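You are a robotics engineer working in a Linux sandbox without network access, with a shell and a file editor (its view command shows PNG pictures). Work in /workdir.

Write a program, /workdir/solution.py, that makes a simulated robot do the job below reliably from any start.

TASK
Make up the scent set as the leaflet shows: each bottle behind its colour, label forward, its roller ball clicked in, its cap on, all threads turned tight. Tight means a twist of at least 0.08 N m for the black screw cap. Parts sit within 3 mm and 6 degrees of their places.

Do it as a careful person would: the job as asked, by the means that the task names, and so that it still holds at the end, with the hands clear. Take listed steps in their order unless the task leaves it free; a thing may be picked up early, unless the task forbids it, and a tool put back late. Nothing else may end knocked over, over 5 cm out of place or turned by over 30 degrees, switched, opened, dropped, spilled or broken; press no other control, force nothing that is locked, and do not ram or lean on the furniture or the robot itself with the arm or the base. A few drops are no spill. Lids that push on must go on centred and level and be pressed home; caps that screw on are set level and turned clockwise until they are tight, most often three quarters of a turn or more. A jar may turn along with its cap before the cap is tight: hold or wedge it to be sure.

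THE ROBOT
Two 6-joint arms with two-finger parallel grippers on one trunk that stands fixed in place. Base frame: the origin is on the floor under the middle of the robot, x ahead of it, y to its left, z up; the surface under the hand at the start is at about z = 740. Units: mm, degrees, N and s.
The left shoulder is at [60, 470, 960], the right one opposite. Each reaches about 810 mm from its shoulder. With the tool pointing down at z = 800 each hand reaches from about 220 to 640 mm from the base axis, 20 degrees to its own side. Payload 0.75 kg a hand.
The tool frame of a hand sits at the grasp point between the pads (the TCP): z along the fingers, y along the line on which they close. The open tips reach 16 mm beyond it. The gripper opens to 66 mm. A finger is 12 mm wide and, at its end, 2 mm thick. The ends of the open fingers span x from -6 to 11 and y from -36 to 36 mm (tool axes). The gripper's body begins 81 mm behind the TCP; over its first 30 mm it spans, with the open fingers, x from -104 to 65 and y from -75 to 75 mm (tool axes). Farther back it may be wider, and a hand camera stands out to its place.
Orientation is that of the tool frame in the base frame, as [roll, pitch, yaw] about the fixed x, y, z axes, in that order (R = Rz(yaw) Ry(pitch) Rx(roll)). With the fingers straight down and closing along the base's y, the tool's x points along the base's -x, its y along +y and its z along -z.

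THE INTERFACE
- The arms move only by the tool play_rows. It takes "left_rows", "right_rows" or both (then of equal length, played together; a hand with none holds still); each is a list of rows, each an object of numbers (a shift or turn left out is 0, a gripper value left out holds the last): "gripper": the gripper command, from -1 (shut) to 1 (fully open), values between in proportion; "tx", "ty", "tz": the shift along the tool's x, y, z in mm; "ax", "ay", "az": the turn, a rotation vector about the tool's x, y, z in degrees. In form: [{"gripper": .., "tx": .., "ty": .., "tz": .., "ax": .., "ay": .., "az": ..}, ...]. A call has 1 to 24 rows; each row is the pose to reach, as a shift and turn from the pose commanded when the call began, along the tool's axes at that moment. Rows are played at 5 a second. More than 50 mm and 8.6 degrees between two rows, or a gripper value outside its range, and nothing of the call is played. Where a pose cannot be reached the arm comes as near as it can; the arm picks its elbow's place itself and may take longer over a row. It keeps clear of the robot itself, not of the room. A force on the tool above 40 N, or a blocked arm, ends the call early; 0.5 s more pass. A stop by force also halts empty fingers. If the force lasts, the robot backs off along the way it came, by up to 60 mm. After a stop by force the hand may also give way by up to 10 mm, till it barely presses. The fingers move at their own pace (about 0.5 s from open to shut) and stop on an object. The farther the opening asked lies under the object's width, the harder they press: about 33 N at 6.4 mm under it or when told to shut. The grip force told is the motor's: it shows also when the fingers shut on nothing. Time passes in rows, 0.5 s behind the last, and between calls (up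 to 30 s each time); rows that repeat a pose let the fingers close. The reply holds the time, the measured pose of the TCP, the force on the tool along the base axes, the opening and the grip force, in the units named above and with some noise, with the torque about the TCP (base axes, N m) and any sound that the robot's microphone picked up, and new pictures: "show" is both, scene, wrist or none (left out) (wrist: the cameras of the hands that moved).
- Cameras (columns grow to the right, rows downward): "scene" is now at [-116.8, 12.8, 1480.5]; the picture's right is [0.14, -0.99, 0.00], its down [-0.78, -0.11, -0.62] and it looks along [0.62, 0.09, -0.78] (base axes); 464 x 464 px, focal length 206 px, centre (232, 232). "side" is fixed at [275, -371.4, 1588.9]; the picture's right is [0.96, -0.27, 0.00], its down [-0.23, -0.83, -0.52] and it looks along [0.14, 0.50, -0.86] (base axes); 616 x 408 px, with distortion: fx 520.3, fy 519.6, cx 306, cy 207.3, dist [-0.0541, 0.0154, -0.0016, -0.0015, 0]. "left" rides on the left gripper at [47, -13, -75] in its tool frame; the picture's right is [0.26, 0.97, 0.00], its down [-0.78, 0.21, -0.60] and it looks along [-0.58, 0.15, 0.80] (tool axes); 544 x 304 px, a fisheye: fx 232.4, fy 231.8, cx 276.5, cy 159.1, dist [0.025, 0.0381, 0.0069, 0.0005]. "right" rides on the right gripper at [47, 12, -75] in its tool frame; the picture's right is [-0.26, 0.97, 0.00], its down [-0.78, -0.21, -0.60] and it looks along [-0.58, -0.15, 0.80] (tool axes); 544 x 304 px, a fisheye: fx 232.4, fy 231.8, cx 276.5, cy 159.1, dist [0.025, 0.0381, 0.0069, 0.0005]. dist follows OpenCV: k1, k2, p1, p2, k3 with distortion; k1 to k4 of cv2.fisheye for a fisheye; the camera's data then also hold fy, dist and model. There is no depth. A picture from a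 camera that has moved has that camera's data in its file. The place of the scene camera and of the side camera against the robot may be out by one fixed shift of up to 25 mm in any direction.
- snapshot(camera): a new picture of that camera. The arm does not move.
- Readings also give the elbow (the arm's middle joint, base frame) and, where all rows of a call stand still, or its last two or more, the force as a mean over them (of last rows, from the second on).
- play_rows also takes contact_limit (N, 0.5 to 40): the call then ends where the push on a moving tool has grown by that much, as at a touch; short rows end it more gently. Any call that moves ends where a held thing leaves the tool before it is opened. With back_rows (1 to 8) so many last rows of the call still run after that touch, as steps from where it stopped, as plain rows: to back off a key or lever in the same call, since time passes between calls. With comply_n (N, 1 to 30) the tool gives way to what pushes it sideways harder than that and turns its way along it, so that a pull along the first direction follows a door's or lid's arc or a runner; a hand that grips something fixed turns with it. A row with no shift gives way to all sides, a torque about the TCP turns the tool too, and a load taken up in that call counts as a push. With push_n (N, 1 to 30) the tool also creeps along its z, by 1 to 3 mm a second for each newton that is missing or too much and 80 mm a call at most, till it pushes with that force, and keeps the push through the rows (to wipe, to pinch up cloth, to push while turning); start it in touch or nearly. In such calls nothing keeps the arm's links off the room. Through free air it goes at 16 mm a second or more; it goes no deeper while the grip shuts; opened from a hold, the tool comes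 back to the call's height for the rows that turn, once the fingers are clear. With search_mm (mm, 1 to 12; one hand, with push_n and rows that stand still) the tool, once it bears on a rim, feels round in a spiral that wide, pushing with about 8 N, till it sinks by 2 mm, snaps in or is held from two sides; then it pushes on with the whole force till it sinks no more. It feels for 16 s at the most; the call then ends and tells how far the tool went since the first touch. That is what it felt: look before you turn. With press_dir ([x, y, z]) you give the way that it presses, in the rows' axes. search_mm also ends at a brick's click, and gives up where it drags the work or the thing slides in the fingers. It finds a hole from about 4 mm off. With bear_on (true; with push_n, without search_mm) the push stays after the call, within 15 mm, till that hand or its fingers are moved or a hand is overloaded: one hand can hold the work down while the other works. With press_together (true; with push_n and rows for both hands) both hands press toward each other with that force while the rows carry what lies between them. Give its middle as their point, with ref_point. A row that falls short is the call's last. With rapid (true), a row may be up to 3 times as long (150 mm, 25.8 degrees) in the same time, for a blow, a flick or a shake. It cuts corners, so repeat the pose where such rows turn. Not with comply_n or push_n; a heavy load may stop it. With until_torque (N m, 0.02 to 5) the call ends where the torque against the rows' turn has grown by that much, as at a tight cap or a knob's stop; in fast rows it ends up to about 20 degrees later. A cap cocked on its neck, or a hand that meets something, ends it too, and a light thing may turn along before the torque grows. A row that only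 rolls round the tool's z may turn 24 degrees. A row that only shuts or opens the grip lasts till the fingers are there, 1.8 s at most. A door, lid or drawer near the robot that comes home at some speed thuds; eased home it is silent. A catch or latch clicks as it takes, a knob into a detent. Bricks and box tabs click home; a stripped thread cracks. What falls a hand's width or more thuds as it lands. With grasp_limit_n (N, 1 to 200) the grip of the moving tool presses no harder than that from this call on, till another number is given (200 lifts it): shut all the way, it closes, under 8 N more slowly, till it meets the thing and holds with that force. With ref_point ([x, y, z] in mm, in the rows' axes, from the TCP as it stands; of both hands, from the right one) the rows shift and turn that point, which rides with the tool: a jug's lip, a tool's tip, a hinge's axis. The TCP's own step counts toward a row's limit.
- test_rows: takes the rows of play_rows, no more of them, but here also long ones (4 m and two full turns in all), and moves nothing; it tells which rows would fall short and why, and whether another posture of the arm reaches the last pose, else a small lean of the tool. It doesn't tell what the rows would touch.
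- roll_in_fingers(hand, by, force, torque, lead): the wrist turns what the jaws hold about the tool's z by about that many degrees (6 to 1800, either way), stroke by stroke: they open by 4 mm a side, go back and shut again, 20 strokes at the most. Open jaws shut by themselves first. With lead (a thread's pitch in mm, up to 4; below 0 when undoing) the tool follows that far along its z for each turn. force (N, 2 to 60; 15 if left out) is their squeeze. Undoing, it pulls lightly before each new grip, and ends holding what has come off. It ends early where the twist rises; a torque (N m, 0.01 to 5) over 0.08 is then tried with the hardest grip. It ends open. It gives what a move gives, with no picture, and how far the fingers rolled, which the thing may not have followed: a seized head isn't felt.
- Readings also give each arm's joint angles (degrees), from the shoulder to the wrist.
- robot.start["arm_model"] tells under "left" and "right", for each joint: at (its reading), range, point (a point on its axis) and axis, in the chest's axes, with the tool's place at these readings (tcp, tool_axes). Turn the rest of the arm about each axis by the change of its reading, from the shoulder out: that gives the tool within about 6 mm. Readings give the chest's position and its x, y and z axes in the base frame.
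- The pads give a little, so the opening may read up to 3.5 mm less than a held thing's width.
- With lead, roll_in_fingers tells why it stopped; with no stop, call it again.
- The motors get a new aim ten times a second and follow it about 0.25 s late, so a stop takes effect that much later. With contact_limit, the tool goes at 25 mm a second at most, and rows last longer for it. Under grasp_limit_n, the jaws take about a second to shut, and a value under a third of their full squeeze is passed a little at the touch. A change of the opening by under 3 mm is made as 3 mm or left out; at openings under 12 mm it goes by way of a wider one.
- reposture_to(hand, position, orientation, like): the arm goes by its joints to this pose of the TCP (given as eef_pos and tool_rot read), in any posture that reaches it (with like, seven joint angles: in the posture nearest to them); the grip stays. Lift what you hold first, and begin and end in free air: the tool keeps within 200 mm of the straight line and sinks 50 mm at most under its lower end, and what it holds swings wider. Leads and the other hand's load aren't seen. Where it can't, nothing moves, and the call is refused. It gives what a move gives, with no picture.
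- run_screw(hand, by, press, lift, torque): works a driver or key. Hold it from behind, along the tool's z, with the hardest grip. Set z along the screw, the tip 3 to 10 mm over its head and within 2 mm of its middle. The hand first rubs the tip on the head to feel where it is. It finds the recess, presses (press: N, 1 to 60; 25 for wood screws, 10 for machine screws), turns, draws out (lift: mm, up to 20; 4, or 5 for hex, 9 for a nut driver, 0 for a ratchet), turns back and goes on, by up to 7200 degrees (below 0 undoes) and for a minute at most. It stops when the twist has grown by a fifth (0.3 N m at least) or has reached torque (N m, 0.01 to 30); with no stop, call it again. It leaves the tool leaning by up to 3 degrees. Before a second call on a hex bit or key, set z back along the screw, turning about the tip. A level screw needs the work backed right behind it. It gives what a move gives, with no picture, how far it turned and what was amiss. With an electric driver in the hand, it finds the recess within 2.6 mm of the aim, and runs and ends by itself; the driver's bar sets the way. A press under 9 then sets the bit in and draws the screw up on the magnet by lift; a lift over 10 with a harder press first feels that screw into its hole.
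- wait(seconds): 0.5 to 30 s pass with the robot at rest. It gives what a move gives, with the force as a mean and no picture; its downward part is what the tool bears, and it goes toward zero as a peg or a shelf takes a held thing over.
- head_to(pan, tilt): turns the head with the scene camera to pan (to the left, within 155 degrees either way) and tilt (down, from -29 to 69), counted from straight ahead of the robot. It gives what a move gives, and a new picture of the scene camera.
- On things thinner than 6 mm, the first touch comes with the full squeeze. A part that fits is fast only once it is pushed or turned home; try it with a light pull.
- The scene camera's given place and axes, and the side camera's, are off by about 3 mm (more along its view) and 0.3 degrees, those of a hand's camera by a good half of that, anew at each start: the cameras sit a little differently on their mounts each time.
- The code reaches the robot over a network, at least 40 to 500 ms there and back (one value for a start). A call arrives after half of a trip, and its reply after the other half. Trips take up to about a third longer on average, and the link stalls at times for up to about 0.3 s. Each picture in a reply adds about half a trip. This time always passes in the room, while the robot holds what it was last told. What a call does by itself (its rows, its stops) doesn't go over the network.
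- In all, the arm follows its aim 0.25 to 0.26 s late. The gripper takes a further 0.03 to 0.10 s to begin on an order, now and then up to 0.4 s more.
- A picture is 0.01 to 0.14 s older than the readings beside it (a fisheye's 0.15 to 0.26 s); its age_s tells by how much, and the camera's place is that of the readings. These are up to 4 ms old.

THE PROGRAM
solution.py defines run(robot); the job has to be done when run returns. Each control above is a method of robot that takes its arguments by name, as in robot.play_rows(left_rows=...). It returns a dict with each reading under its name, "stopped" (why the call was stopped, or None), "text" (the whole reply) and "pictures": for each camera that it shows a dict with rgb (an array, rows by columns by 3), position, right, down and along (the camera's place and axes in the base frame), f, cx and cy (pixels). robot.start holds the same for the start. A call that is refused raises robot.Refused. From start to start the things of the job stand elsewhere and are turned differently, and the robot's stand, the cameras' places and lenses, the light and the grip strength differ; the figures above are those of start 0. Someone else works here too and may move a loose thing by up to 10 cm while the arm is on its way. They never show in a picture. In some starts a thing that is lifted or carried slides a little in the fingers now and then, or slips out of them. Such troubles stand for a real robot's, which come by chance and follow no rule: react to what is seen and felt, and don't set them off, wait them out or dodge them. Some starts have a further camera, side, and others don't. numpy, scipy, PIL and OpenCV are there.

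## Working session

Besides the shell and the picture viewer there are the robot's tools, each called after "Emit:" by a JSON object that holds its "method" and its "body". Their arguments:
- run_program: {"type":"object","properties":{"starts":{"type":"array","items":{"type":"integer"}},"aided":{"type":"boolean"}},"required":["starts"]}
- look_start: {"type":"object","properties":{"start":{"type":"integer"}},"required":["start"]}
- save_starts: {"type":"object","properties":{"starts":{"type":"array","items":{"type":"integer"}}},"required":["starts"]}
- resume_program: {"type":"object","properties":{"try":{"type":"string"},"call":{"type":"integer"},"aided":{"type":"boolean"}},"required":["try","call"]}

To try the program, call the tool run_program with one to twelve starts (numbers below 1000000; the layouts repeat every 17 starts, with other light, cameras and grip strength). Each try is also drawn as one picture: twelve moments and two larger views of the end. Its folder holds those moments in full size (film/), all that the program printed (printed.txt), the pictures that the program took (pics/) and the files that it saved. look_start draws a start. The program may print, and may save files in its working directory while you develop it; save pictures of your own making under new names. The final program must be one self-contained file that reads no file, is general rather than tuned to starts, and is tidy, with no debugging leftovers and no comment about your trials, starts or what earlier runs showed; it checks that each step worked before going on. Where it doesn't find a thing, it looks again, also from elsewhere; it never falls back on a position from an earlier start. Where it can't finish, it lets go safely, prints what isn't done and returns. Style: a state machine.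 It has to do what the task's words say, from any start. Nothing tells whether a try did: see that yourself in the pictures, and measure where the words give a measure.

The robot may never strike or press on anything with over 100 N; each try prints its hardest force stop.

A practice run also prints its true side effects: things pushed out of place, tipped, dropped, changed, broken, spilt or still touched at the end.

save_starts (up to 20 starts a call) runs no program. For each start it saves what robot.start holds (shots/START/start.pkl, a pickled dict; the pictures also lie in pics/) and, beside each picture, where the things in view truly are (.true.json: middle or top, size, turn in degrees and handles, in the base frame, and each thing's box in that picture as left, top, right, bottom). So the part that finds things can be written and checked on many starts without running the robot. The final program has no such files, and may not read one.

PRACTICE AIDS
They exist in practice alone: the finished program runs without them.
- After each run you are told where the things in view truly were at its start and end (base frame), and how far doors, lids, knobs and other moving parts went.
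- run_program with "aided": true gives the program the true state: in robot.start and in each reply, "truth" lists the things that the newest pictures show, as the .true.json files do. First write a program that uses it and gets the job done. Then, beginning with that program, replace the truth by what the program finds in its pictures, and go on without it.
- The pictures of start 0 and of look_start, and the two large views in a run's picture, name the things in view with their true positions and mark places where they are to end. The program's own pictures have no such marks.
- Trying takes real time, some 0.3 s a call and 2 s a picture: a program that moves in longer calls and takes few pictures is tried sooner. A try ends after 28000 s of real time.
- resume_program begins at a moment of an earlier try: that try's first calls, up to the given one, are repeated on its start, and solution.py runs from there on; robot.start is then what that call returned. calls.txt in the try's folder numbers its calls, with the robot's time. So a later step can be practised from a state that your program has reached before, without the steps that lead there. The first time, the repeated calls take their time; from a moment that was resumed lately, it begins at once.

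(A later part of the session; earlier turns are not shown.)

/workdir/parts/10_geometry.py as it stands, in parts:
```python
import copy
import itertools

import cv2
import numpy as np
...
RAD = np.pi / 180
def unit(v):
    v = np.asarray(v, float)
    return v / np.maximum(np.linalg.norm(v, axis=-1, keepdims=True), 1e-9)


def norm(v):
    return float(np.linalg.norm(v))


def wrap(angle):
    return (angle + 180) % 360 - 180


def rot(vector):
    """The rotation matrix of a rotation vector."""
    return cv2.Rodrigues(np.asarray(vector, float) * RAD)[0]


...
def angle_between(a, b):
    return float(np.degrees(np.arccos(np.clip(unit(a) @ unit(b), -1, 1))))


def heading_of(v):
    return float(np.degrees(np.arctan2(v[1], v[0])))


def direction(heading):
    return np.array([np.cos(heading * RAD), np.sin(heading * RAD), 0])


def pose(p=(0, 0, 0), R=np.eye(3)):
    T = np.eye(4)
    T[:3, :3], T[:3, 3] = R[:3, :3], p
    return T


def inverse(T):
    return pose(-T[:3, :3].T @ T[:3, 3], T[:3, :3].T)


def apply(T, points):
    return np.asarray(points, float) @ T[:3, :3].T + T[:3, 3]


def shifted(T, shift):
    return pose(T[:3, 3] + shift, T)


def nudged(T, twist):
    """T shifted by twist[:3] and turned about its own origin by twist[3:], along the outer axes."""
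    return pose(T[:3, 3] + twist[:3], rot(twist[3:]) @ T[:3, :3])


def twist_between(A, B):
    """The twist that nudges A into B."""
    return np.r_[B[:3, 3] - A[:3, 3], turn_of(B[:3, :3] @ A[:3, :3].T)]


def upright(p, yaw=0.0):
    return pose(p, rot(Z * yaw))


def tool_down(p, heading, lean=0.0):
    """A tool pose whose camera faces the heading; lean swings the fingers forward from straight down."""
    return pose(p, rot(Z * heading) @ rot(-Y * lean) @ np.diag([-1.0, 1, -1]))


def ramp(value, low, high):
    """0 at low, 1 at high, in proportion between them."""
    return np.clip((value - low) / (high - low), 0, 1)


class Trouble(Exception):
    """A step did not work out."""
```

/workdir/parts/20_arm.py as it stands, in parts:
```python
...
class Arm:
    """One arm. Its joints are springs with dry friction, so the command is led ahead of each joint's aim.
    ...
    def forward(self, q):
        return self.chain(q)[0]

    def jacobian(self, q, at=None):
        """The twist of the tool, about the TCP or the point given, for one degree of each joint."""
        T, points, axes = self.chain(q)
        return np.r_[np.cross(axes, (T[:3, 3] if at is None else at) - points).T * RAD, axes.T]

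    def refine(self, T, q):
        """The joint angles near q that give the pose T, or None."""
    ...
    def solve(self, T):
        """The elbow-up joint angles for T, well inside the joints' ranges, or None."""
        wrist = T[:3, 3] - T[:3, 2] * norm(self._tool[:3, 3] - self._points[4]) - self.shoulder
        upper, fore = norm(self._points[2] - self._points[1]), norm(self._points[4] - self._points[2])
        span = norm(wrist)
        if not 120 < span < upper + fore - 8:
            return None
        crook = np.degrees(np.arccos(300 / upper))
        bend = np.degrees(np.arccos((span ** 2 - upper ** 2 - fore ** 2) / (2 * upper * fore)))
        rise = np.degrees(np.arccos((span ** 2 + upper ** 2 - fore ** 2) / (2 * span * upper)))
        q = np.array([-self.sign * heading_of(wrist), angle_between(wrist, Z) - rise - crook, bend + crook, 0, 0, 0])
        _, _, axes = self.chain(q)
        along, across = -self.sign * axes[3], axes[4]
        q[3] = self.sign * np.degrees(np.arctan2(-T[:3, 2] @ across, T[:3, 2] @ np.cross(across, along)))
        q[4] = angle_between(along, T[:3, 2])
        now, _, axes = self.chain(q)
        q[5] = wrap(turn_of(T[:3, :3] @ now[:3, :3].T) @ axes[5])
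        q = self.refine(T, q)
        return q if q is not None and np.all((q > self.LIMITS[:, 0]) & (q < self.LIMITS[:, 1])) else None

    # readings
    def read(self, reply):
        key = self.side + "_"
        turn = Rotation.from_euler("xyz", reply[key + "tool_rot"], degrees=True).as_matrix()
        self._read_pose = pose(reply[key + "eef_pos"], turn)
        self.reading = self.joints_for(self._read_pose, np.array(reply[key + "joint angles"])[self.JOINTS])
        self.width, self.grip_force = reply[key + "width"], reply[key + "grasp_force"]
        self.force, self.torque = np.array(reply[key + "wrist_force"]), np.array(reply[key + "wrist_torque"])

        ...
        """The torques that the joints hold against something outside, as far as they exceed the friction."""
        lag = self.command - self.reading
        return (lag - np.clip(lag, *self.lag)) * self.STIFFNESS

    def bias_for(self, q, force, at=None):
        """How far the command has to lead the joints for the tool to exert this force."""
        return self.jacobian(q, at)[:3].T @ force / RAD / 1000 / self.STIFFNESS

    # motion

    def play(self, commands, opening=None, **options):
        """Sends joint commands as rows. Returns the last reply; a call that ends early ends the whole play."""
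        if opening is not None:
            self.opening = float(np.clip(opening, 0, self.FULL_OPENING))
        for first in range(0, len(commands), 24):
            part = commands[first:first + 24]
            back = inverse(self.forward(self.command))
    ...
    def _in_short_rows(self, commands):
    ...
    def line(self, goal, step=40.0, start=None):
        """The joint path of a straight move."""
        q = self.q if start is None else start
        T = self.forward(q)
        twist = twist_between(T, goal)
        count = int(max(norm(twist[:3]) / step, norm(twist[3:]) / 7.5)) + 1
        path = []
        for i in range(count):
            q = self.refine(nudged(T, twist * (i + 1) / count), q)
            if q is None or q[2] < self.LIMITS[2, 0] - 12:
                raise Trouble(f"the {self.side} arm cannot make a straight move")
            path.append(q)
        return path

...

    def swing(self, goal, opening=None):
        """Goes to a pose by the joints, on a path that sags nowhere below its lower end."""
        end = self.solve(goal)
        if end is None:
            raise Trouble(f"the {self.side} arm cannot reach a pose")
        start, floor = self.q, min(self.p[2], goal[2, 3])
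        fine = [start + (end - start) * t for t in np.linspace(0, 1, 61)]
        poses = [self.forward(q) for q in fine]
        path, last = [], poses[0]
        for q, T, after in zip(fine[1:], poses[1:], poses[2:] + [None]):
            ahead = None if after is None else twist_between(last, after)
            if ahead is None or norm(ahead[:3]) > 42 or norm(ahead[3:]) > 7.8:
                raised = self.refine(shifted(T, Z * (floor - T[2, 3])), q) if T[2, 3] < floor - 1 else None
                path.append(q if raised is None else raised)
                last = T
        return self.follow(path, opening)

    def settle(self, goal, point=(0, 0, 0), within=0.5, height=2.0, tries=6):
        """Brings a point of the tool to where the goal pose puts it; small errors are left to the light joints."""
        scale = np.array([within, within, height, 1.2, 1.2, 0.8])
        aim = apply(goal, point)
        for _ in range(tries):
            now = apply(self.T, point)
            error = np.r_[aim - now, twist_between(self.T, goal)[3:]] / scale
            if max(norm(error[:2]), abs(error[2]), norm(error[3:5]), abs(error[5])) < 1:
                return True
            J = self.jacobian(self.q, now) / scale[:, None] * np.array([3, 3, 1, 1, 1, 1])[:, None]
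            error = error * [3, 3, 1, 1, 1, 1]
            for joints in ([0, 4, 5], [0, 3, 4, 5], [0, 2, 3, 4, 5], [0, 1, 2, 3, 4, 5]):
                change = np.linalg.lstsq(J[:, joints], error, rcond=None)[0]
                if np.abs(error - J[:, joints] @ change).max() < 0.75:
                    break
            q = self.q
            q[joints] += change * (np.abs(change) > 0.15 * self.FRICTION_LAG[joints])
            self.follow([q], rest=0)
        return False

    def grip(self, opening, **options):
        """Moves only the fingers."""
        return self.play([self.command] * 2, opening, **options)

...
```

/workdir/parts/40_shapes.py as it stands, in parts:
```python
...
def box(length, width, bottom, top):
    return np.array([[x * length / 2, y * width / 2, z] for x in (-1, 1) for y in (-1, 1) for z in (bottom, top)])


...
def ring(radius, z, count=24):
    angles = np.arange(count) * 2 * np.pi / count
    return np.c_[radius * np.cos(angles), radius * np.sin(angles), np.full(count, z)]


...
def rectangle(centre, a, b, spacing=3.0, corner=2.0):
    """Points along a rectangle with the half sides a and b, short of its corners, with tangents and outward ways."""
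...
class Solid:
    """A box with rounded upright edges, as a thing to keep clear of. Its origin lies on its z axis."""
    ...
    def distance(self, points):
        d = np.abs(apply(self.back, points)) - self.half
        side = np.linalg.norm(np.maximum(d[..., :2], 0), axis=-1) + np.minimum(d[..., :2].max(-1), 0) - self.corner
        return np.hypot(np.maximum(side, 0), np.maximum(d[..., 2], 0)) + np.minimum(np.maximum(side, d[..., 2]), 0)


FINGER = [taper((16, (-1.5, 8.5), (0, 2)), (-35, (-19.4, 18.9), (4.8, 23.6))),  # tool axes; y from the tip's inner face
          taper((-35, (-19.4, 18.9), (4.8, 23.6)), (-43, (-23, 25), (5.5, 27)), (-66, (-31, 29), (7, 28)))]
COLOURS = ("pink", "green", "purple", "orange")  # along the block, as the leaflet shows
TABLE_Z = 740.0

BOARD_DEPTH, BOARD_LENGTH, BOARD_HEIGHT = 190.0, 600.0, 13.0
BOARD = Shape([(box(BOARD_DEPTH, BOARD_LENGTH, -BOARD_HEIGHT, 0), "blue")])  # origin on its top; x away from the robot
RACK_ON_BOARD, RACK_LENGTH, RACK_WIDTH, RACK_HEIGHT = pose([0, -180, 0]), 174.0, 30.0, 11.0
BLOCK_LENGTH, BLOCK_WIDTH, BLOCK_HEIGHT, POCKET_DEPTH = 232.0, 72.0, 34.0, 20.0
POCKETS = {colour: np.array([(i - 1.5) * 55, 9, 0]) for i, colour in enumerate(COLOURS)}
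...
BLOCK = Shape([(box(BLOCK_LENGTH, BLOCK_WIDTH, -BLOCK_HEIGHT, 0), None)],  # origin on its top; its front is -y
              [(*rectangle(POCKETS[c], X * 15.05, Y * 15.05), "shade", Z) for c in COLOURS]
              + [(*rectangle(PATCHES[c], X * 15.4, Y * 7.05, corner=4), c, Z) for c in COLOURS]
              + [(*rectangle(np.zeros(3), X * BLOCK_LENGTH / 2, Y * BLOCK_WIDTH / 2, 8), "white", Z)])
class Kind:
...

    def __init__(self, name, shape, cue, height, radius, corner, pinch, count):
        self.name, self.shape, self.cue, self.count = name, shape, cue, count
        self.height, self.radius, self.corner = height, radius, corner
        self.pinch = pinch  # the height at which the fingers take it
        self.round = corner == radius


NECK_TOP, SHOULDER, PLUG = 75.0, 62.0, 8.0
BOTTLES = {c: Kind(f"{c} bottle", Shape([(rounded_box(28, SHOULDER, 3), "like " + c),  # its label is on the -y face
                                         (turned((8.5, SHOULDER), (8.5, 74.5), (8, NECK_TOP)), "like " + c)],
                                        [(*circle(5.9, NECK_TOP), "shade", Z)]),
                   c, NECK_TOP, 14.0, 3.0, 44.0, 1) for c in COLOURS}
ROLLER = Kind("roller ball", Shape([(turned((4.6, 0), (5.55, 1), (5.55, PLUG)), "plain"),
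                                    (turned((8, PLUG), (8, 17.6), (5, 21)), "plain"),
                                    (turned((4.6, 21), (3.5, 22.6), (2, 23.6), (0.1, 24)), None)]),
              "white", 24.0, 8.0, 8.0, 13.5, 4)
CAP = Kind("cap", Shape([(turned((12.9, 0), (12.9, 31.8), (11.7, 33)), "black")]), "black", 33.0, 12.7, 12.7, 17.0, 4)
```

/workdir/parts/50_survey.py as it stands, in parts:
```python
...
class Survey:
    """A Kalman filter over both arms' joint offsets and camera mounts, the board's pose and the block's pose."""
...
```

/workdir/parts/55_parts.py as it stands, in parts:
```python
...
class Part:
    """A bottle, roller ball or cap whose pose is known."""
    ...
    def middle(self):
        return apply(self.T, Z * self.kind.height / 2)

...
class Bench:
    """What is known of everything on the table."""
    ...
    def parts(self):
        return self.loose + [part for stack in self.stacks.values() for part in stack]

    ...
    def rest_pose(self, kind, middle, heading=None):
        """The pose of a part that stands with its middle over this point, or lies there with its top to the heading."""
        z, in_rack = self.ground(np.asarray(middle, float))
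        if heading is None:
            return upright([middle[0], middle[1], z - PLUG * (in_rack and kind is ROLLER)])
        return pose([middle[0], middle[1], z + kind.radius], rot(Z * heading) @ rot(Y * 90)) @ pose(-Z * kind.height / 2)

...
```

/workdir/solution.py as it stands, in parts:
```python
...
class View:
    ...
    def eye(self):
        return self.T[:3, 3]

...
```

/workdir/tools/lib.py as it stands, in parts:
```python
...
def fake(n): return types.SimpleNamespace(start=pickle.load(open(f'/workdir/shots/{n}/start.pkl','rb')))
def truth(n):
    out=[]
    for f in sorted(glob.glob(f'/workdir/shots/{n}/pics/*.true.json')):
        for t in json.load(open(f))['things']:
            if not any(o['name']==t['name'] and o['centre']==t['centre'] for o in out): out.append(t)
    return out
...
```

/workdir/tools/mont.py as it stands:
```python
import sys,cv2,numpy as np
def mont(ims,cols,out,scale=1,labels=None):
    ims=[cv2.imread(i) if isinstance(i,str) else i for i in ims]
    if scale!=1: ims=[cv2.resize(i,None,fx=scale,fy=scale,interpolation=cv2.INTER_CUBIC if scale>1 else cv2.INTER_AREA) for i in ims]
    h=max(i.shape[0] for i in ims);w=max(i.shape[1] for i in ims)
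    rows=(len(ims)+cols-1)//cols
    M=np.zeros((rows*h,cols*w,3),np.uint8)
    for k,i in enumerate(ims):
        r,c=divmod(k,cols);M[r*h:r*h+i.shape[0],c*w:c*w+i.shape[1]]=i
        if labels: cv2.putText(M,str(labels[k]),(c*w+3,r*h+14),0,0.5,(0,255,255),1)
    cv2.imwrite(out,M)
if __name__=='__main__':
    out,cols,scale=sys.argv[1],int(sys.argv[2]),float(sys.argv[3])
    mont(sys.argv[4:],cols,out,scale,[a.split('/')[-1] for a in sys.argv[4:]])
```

View /workdir/start0/pics/000_side.png

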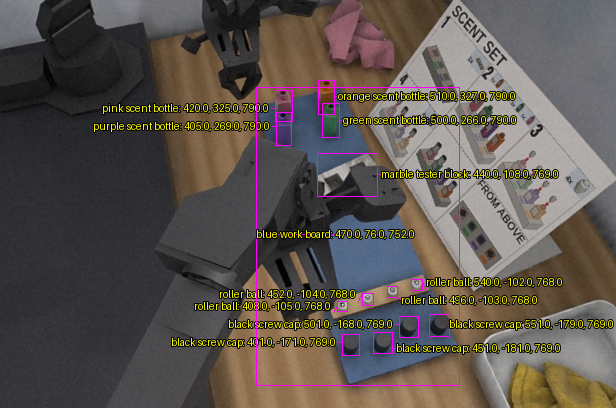

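```bash
cd /workdir && python3 - <<'E'
import re
p='parts/20_arm.py';s=open(p).read()
old=s[s.index('    def bias_for('):s.index('    # motion')]
new='''    def bias_for(self, force, at, torque=(0, 0, 0)):
        """How far the command has to lead the joints for the tool to exert this force at a point, and this torque."""
        return self.jacobian(self.q, at).T @ np.r_[np.asarray(force) / RAD / 1000, torque] / self.STIFFNESS

'''
s=s.replace(old,new)
old=s[s.index('    def swing('):s.index('    def settle(')]
new='''    def sweep(self, start, end):
        """The joint path from one posture to another that sags nowhere below its lower end."""
        fine = np.linspace(start, end, 41)
        poses = [self.forward(q) for q in fine]
        path, last, floor = [], poses[0], min(poses[0][2, 3], poses[-1][2, 3])
        for q, T, after in zip(fine[1:], poses[1:], poses[2:] + [None]):
            ahead = None if after is None else twist_between(last, after)
            if ahead is None or norm(ahead[:3]) > 42 or norm(ahead[3:]) > 7.8:
                raised = self.refine(shifted(T, Z * (floor - T[2, 3])), q) if T[2, 3] < floor - 1 else None
                path.append(q if raised is None else raised)
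                last = T
        return path

'''
s=s.replace(old,new)
s=s.replace('''        q = self.refine(T, q)
        return q if q is not None and np.all((q > self.LIMITS[:, 0]) & (q < self.LIMITS[:, 1])) else None
''','''        return self.within_range(self.refine(T, q))

    def within_range(self, q, slack=0.0):
        """These joint angles, or None if one of them is out of its range by more than the slack."""
        fits = q is not None and np.all((q > self.LIMITS[:, 0] - slack) & (q < self.LIMITS[:, 1] + slack))
        return q if fits else None
''')
s=s.replace('''            q = self.refine(nudged(T, twist * (i + 1) / count), q)
            if q is None or q[2] < self.LIMITS[2, 0] - 12:
''','''            q = self.within_range(self.refine(nudged(T, twist * (i + 1) / count), q), slack=9)
            if q is None:
''')
s=s.replace('''    def grip(self, opening''','''    def relax(self):
        """Takes the strain out of the joints, where they stand."""
        command = self.reading + self.lag.mean(0)
        return self.play(self._in_short_rows([command]) + [command])

    def grip(self, opening''')
open(p,'w').write(s)
p='parts/10_geometry.py';s=open(p).read()
s=s.replace('''def nudged(''','''def spun(T, angle):
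    """T turned about its own z."""
    return T @ pose(R=rot(Z * angle))


def backed(T, distance):
    """T drawn back along its own z."""
    return T @ pose(-Z * distance)


def nudged(''')
s=s.replace("import itertools\n","import itertools\nfrom collections import namedtuple\n")
open(p,'w').write(s)
E
cat > parts/60_plan.py <<'E'
# ---------------------------------------------------------------- planning

PINCH = np.array([1.0, 0, 13])  # the point of the tool at which the pads bear
HOVER = 45.0  # how far back the tool stands for a look at what it is about to take
FINGER_GAP = 6.0  # between a part and each open finger

FINGER_POINTS = np.vstack([np.linspace(corners[:2], corners[2:], 5).reshape(-1, 3) for piece, count in zip(FINGER, (14, 4))
                           for corners in np.linspace(piece[:4], piece[-4:], count)])
PALM_POINTS = np.vstack([[[x, y, -76] for x in np.linspace(-108, 69, 13) for y in np.linspace(-79, 79, 11)],
                         box(44, 70, -68, -66) + X * 47, box(177, 158, -135, -111) - X * 19.5, ring(60, -200, 8)])

Move = namedtuple("Move", "cost arm grip target")  # grip: the tool's pose in the part's axes; target: the part's next pose


def hand_points(opening):
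    finger = FINGER_POINTS + Y * opening / 2
    return np.vstack([finger, finger * [1, -1, 1], PALM_POINTS])


def gap_to(solids, points):
    """The least distance of the points from the solids, as far as it is under 40 mm."""
    low, high = points.min(0) - 40, points.max(0) + 40
    near = [s for s in solids if np.all((s.centre + s.radius > low) & (s.centre - s.radius < high))]
    return min([40.0] + [float(s.distance(points).min()) for s in near])


class Planner:
    """Chooses the arm, the grip and the way."""

    def __init__(self, bench, arms):
        self.bench, self.arms = bench, arms

    def surfaces(self, block=True):
        """What the fingertips may come close to."""
        board = self.bench.board
        solids = [Solid(pose(Z * TABLE_Z), 3000, 3000, -500, 0), Solid(board, BOARD_DEPTH, BOARD_LENGTH, -BOARD_HEIGHT, 0),
                  Solid(board @ RACK_ON_BOARD, RACK_LENGTH, RACK_WIDTH, 0, RACK_HEIGHT)]
        return solids + [Solid(self.bench.block, BLOCK_LENGTH, BLOCK_WIDTH, -BLOCK_HEIGHT, 0)] * block

    def things(self, without=()):
        """What the hand has to keep well away from: the parts, and the leaflet that leans behind the board."""
        leaflet = Solid(self.bench.board @ pose([125, 0, -BOARD_HEIGHT], rot(Y * 20)), 30, 500, 0, 300)
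        return [solid for part in self.bench.parts if part not in without for solid in part.solids()] + [leaflet]

    def rate(self, arm, tool, opening, surfaces, things):
        """What it costs to bring the open hand to this pose and away again; infinite where that cannot be done."""
        hand = hand_points(opening)
        points = apply(tool, hand)
        if gap_to(surfaces, points) < 1.2:
            return np.inf
        q = arm.solve(tool)
        if q is None or any(arm.within_range(arm.refine(T, q)) is None for T in (backed(tool, HOVER), shifted(tool, Z * 35))):
            return np.inf
        gap = gap_to(things, np.vstack([points] + [apply(backed(tool, back), hand) for back in (HOVER / 2, HOVER)]))
        if gap < 2.5:
            return np.inf
        return 6 / gap + 1.5 * ramp(q[2], 60, 33) + ramp(q[4], 35, 20) + abs(q[3]) / 90 + (q[5] / 200) ** 2

    # parts

    def plan(self, part, goal, below):
        """The next move that takes a part to its goal on the parts below: straight there, or else to a better spot."""
        kind, rated = part.kind, {}
        surfaces, things = self.surfaces(), self.things([part] + below)

        def rate(arm, tool):
            key = (arm.side, tool.round(2).tobytes())
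            if key not in rated:
                rated[key] = self.rate(arm, tool, 2 * (kind.radius + FINGER_GAP), surfaces, things)
            return rated[key]

        move = self._best_move(kind, part.T, [goal], kind.steepest, rate)
        for spot in self._free_spots(part) if move is None else ():
            standing = [spun(self.bench.rest_pose(kind, spot), yaw) for yaw in range(0, 360, 360 if kind.round else 30)]
            standing = [T for T in standing if self._best_move(kind, T, [goal], kind.steepest, rate)]
            move = self._best_move(kind, part.T, standing, 144, rate)
            if move is None:
                lying = [self.bench.rest_pose(kind, spot, heading) for heading in range(0, 360, 45)]
                lying = [T for T in lying if self._best_move(kind, T, standing[:3], 144, rate)]
                move = self._best_move(kind, part.T, lying, 144, rate, any_face=True)
            if move:
                break
        return move

    def _best_move(self, kind, T, targets, steepest, rate, any_face=False):
        """The cheapest way to take a part from the pose T to one of the targets, or None."""
        best = Move(np.inf, None, None, None)
        leans = sorted(range(-steepest, steepest + 1, 12), key=abs)
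        for lean, height, arm in itertools.product(leans, kind.pinches, self.arms):
            grip = tool_down(Z * height, 0, lean) @ pose(-PINCH)
            base = 0.04 * min(abs(lean), abs(abs(lean) - 90)) + 0.3 * kind.pinches.index(height)
            if base >= best.cost or not targets or not self._spins(kind, targets[0], grip, 90):
                continue
            picks = [(rate(arm, spun(T, spin) @ grip), spin) for spin in self._spins(kind, T, grip, 15 if kind.round else 90)]
            for cost, spin in sorted(picks)[:1 if kind.round else 4]:
                for target in targets if base + cost < best.cost else ():
                    for again in self._spins(kind, target, grip, 15 if kind.round else 90) if kind.round or any_face else [spin]:
                        total = base + cost + rate(arm, spun(target, again) @ grip)
                        if total < best.cost:
                            best = Move(total, arm, spun(np.eye(4), spin) @ grip, spun(target, again - spin))
        return best if best.arm else None

    @staticmethod
    def _spins(kind, T, grip, step):
        """The turns of a grip about the part's axis at which the fingers close level and point well downwards."""
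        tools = {spin: spun(T, spin) @ grip for spin in range(0, 360, step if abs(T[2, 2]) > 0.7 else 90)}
        return [spin for spin, tool in tools.items() if abs(tool[2, 1]) < 0.35 and tool[2, 2] < -0.6]

    def _free_spots(self, part):
        """Level places with room around them, where a part can be set down to be taken anew."""
        board = self.bench.board
        spots = [np.array([x, y, TABLE_Z]) for x in (250, 290) for y in (-300, -230, 170, 240)]
        spots += [apply(board, [x, y, 0]) for x in (-65, -20) for y in range(-120, 121, 40)]
        solids = self.things([part]) + self.surfaces()[2:]
        spots = [spot for spot in spots if gap_to(solids, spot[None] + Z * 5) >= 40 and norm((spot - part.middle)[:2]) > 30]
        return sorted(spots, key=lambda spot: norm(spot - part.middle) + 150 * (spot[2] > TABLE_Z + 1))[:8]

    # travel

    def route(self, arm, goal, body, without=()):
        """Joint paths up, across and down to the goal, as low as the hand and its load stay clear."""
        end = arm.solve(goal)
        if end is None:
            end = arm.within_range(arm.refine(goal, arm.q), slack=9)
        if end is None:
            raise Trouble(f"the {arm.side} arm cannot reach a pose")
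        solids = self.surfaces() + self.things(without)
        for level in np.arange(min(arm.p[2], goal[2, 3]), 1100, 12):
            first, last = self._raised(arm, arm.q, level), self._raised(arm, end, level)
            across = arm.sweep(first, last)
            postures = np.linspace([first] + across[:-1], across, 2, endpoint=False).reshape(-1, 6).tolist() + [last]
            if all(gap_to(solids, apply(arm.forward(q), body)) > 9 for q in postures):
                break
        up = arm.line(arm.forward(first)) if level > arm.p[2] + 1 else []
        down = arm.line(goal, start=last) if level > goal[2, 3] + 1 else []
        return [path for path in (up, across, down) if path]

    @staticmethod
    def _raised(arm, q, level):
        """The posture with the tool lifted to a level, and drawn towards the shoulder if it reaches no higher."""
        T = arm.forward(q)
        inward = unit((arm.shoulder - T[:3, 3]) * [1, 1, 0])
        for drawn in (0, 4, 8, 16, 32, -16, -32) if level > T[2, 3] else ():
            raised = arm.within_range(arm.refine(shifted(T, Z * (level - T[2, 3]) + inward * drawn), q), slack=4)
            if raised is not None:
                return raised
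        return q

    def viewpoint(self, arm, point, offset, heading, lean=0.0):
        """A tool pose that has the point at this offset in the tool's axes, leaning outwards as far as reach asks; or None."""
        outward = np.cross(unit((point - arm.shoulder) * [1, 1, 0]), Z)
        solids = self.surfaces() + self.things()
        for extra in sorted(range(-20, 51, 5), key=abs):
            R = rot(outward * extra) @ tool_down(point, heading, lean)[:3, :3]
            T = pose(point - R @ offset, R)
            if arm.solve(T) is not None and gap_to(solids, apply(T, hand_points(arm.opening))) > 10:
                return T
        return None

    # the block

    def block_is_handy(self):
        """Whether the block lies flat where the right hand can stand upright over every pocket."""
        block = self.bench.block
        tops = [apply(block, POCKETS[colour] + Z * 110) for colour in COLOURS]
        corners = apply(inverse(self.bench.board), BLOCK.corners(block)[0])
        return (angle_between(block[:3, 2], Z) < 2.5 and corners[:, 0].max() < -BOARD_DEPTH / 2 - 2
                and all(norm((top - self.arms[1].shoulder)[:2]) < 580 and norm((top - self.arms[0].shoulder)[:2]) < 650
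                        for top in tops))

    def block_path(self):
        """Places (x, y, yaw) along which the block can slide to the bare table in front of the board."""
        block = self.bench.block
        start = np.array([*block[:2, 3], heading_of(block[:3, 0])])
        solids = self.things([part for stack in self.bench.stacks.values() for part in stack]) + self.surfaces()[2:3]
        outline = rectangle(-Z * 28, X * BLOCK_LENGTH / 2, Y * BLOCK_WIDTH / 2, 7.0, 0.0)[0]

        def places(a, b):
            return np.linspace(a, b, int(norm((b - a) * [1, 1, 2]) / 12) + 2)[1:]

        def cost(path):
            points = [apply(upright([x, y, self.bench.board[2, 3] + BLOCK_HEIGHT], yaw), outline) for x, y, yaw in path]
            gaps = np.array([min(gap_to(solids, P), P[:, 0].min() - 165) for P in points])
            return len(path) + np.sum(np.maximum(35 - gaps, 0) ** 3) / 1500

        paths = []
        for turn in (wrap(90 - start[2]), wrap(-90 - start[2])):
            end = np.array([*WORKPLACE, start[2] + turn])
            for dx, dy, share in itertools.product((0, -40, -80, -120), (-80, -40, 0, 40), (-0.2, 0, 0.5, 1)):
                via = start + [dx, dy, share * turn]
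                paths.append(np.vstack([places(start, via), places(via, end)]))
        return min(sorted(paths, key=len)[:80], key=cost)

    def block_grip(self, path):
        """The arm, the grip on a wall between or beside the pockets, that wall's thickness, and how much of the path it serves."""
        block, things, best = self.bench.block, self.things(), (np.inf, None)
        walls = [([x, 9], 90, 25) for x in (0, -55, 55)] + [([x, -21], 0, 30) for x in (-27.5, 27.5, -82.5, 82.5)]
        for arm, (site, heading, thickness), flip, lean in itertools.product(self.arms, walls, (0, 180), (0, 15, -15, 30, -30)):
            tip = np.r_[site, -13] + direction(heading + flip) * (2.8 + 0.24 * lean)
            grip = tool_down(tip, heading + flip, lean) @ pose(-Z * 16)
            cost = self.rate(arm, block @ grip, thickness + 2 * FINGER_GAP, self.surfaces(block=False), things)
            q, served = arm.solve(block @ grip), 0
            for x, y, yaw in path if cost < np.inf else ():
                tool = upright([x, y, block[2, 3]], yaw) @ grip
                q = arm.within_range(arm.refine(tool, q))
                if q is None or gap_to(self.things(self.bench.parts[len(self.bench.loose):]), apply(tool, hand_points(thickness))) < 5:
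                    break
                served += 1
            cost += norm(site) / 30 + abs(lean) / 20 + 8 * (1 - served / len(path)) + 2 * (served < len(path))
            if served >= min(3, len(path)) and cost < best[0]:
                best = (cost, (arm, grip, thickness, path[:served]))
        return best[1]


E
python3 - <<'E'
p='/workdir/parts/40_shapes.py';s=open(p).read()
s=s.replace('''    def __init__(self, name, shape, cue, height, radius, corner, pinch, count):
        self.name, self.shape, self.cue, self.count = name, shape, cue, count
        self.height, self.radius, self.corner = height, radius, corner
        self.pinch = pinch  # the height at which the fingers take it
        self.round = corner == radius
''','''    def __init__(self, name, shape, cue, count, height, radius, pinches, steepest, round=True):
        self.name, self.shape, self.cue, self.count = name, shape, cue, count
        self.height, self.radius, self.round = height, radius, round
        self.pinches = pinches  # the heights at which the fingers may take it, the best first
        self.steepest = steepest  # how far the tool may lean from its axis while it is put in place
''')
s=s.replace('''c, NECK_TOP, 14.0, 3.0, 44.0, 1) for c in COLOURS}''','''c, 1, NECK_TOP, 14.0, (46.0,), 36, round=False) for c in COLOURS}''')
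s=s.replace('''"white", 24.0, 8.0, 8.0, 13.5, 4)''','''"white", 4, 24.0, 8.0, (13.5, 15.0, 16.0), 24)''')
s=s.replace('''"black", 33.0, 12.7, 12.7, 17.0, 4)''','''"black", 4, 33.0, 12.7, (18.0,), 0)''')
s=s.replace('''TABLE_Z = 740.0
''','''TABLE_Z = 740.0
WORKPLACE = (265.0, -25.0)  # where both hands reach all of the block's pockets
''')
open(p,'w').write(s)
E
cat > tools/t_plan.py <<'E'
exec(open('/workdir/tools/lib.py').read())
def world(n):
    r=fake(n);arms=[Arm(r,s) for s in('left','right')];S=Survey(arms);B=Bench(S);tr=truth(n)
    for t in tr:
        if 'board' in t['name']: S.poses['board']=upright([*t['centre'][:2],753],(t['yaw']+45)%90-45)
        if 'marble' in t['name']: S.poses['block']=upright([*t['centre'][:2],787],t['yaw'])
    for t in tr:
        k=CAP if 'cap' in t['name'] else ROLLER if 'roller' in t['name'] else BOTTLES.get(t['name'].split()[0]) if 'bottle' in t['name'] else None
        if k and not any(norm((p.middle-t['centre'])[:2])<6 for p in B.loose):
            B.loose.append(Part(k,B.rest_pose(k,t['centre'],t['yaw']+90) if t.get('tilt',0)>45 else spun(B.rest_pose(k,t['centre']),t['yaw'])))
    return arms,S,B,Planner(B,arms)
if __name__=='__main__':
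  for n in map(int,sys.argv[1:]):
    arms,S,B,P=world(n);t0=time.time();s=f'{n} {len(B.loose)}p blk {B.block[:2,3].round()} {heading_of(B.block[:3,0]):.0f}:'
    for i in range(4):
        path=P.block_path();g=P.block_grip(path)
        if g is None: s+=' NOGRIP';break
        s+=f' {g[0].side[0]} {g[1][:2,3].round()} l{angle_between(-Z,g[1][:3,2]):.0f} {len(g[3])}/{len(path)}'
        S.poses['block']=upright([*g[3][-1][:2],774 if len(g[3])==len(path) else 787],g[3][-1][2])
        if P.block_is_handy(): break
    s+=' %.0fs |'%(time.time()-t0);t0=time.time()
    for lvl in range(3):
        for c in COLOURS:
            k=[BOTTLES[c],ROLLER,CAP][lvl];ps=sorted([p for p in B.loose if p.kind is k],key=lambda p:p.middle[0])
            if not ps: s+=' -';continue
            p=ps[0];goal=B.block@pose(POCKETS[c]+Z*([0,NECK_TOP-PLUG,SHOULDER][lvl]-POCKET_DEPTH));s+=' '
            for i in range(4):
                m=P.plan(p,goal,B.stacks[c])
                if m is None: s+='NONE';break
                s+=f'{m.arm.side[0]}{angle_between(-Z,m.grip[:3,2]):.0f}';p.T=m.target
                if norm(p.T[:3,3]-goal[:3,3])<1: break
            B.loose.remove(p);p.T=goal;B.stacks[c].append(p)
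        s+=' |'
    print(s,'%.0fs'%(time.time()-t0),flush=True)
E
(python3 tools/t_plan.py 0 1 2 3 4 5 6 7 8 > v/p1.txt 2>&1 & python3 tools/t_plan.py 9 10 11 12 13 14 15 16 > v/p2.txt 2>&1; wait); cat v/p1.txt v/p2.txt
```

```text
0 12p blk [440. 108.] 13: l [-0.  6.] l0 23/23 2s | l12 l12 l0 l0 | r0 r0 r0 r24 | r0 r0 r0 r0 | 3s
1 12p blk [476.  85.] 153: l [ 0. 12.] l0 23/23 1s | l12 l0 l0 l0 | r0 r0 r0 r12 | r0 r0 r0 r0 | 3s
2 12p blk [500. 104.] -15: l [-0.  6.] l0 27/27 1s | l0 l0 l0 l12 | r0 r0 r12 r24 | r0 r0 r0 r24r0 | 4s
3 12p blk [453. 154.] -143: l [ 0. 12.] l0 24/24 2s | l0 l0 l0 l12 | r12 r12 r24 r24 | r0 r0 r0 r24r0 | 5s
4 12p blk [399. 129.] 166: l [ 0. 12.] l0 23/23 2s | l12 l0 l0 l0 | r0 r0 r12 r24 | r96r48r0 r96r48r0 r0 r12r0 | 5s
5 12p blk [419.  76.] -112: l [ 0. 12.] l0 17/17 2s | l0 l12 l0 l12 | r0 r0 r12 r24 | r0 r0 r0 r0 | 4s
6 12p blk [462. 129.] 72: l [-0.  6.] l0 22/22 2s | l12 l0 l0 l0 | r0 r12 r12 r24 | r96r48r0 r48r0 r0 r24r0 | 5s
7 12p blk [436. 141.] -60: l [ 0. 12.] l0 21/21 2s | l0 l0 l0 l12 | r12 r12 r24 r36l24 | r0 r0 r24r0 r24r0 | 7s
8 12p blk [445. 129.] -163: l [ 0. 12.] l0 25/25 2s | l0 l0 l0 l12 | r0 r0 r12 r24 | r0 r0 r0 r12r0 | 5s
9 12p blk [422.   7.] -5: l [-0.  7.] l15 22/22 2s | l12 l0 l0 l0 | r0 r0 r12 r24 | r48r0 r0 r0 r0 | 4s
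10 12p blk [469.  46.] -163: l [ 0. 11.] l15 23/23 2s | l0 l0 l0 l12 | r0 r0 r0 r12 | r0 r0 r120r48r0 r0 | 4s
11 12p blk [459. -47.] 15: r [-25. -21.] l0 21/21 2s | l12 l0 l0 l0 | r0 r0 r0 r0 | r0 r0 r0 r0 | 3s
12 12p blk [433. 111.] 26: l [-0.  6.] l0 22/22 2s | l12 l0 l0 l0 | r0 r12 r12 r24 | r0 r0 r0 r12r0 | 4s
13 12p blk [455. -31.] 1: r [ 0. 11.] l15 23/23 2s | l12 l0 l0 l0 | r0 r0 r0 r24 | r0 r48r0 r0 r0 | 3s
14 12p blk [396.  85.] -130: l [ 0. 12.] l0 17/17 2s | l0 l0 l0 l12 | NONE r0 r0 r12 | r0 r0 r0 r0 | 11s
15 12p blk [365. 122.] -59: l [ 0. 12.] l0 18/18 2s | l0 l0 l0 l12 | r0 r12 r12 r24 | r0 r0 r0 r120r48r0 | 5s
16 12p blk [432. 160.] -121: l [ 0. 12.] l0 22/22 2s | l0 l0 l0 l12 | r12 r12 r24 r24 | r0 r0 r12r0 r24r0 | 6s
```

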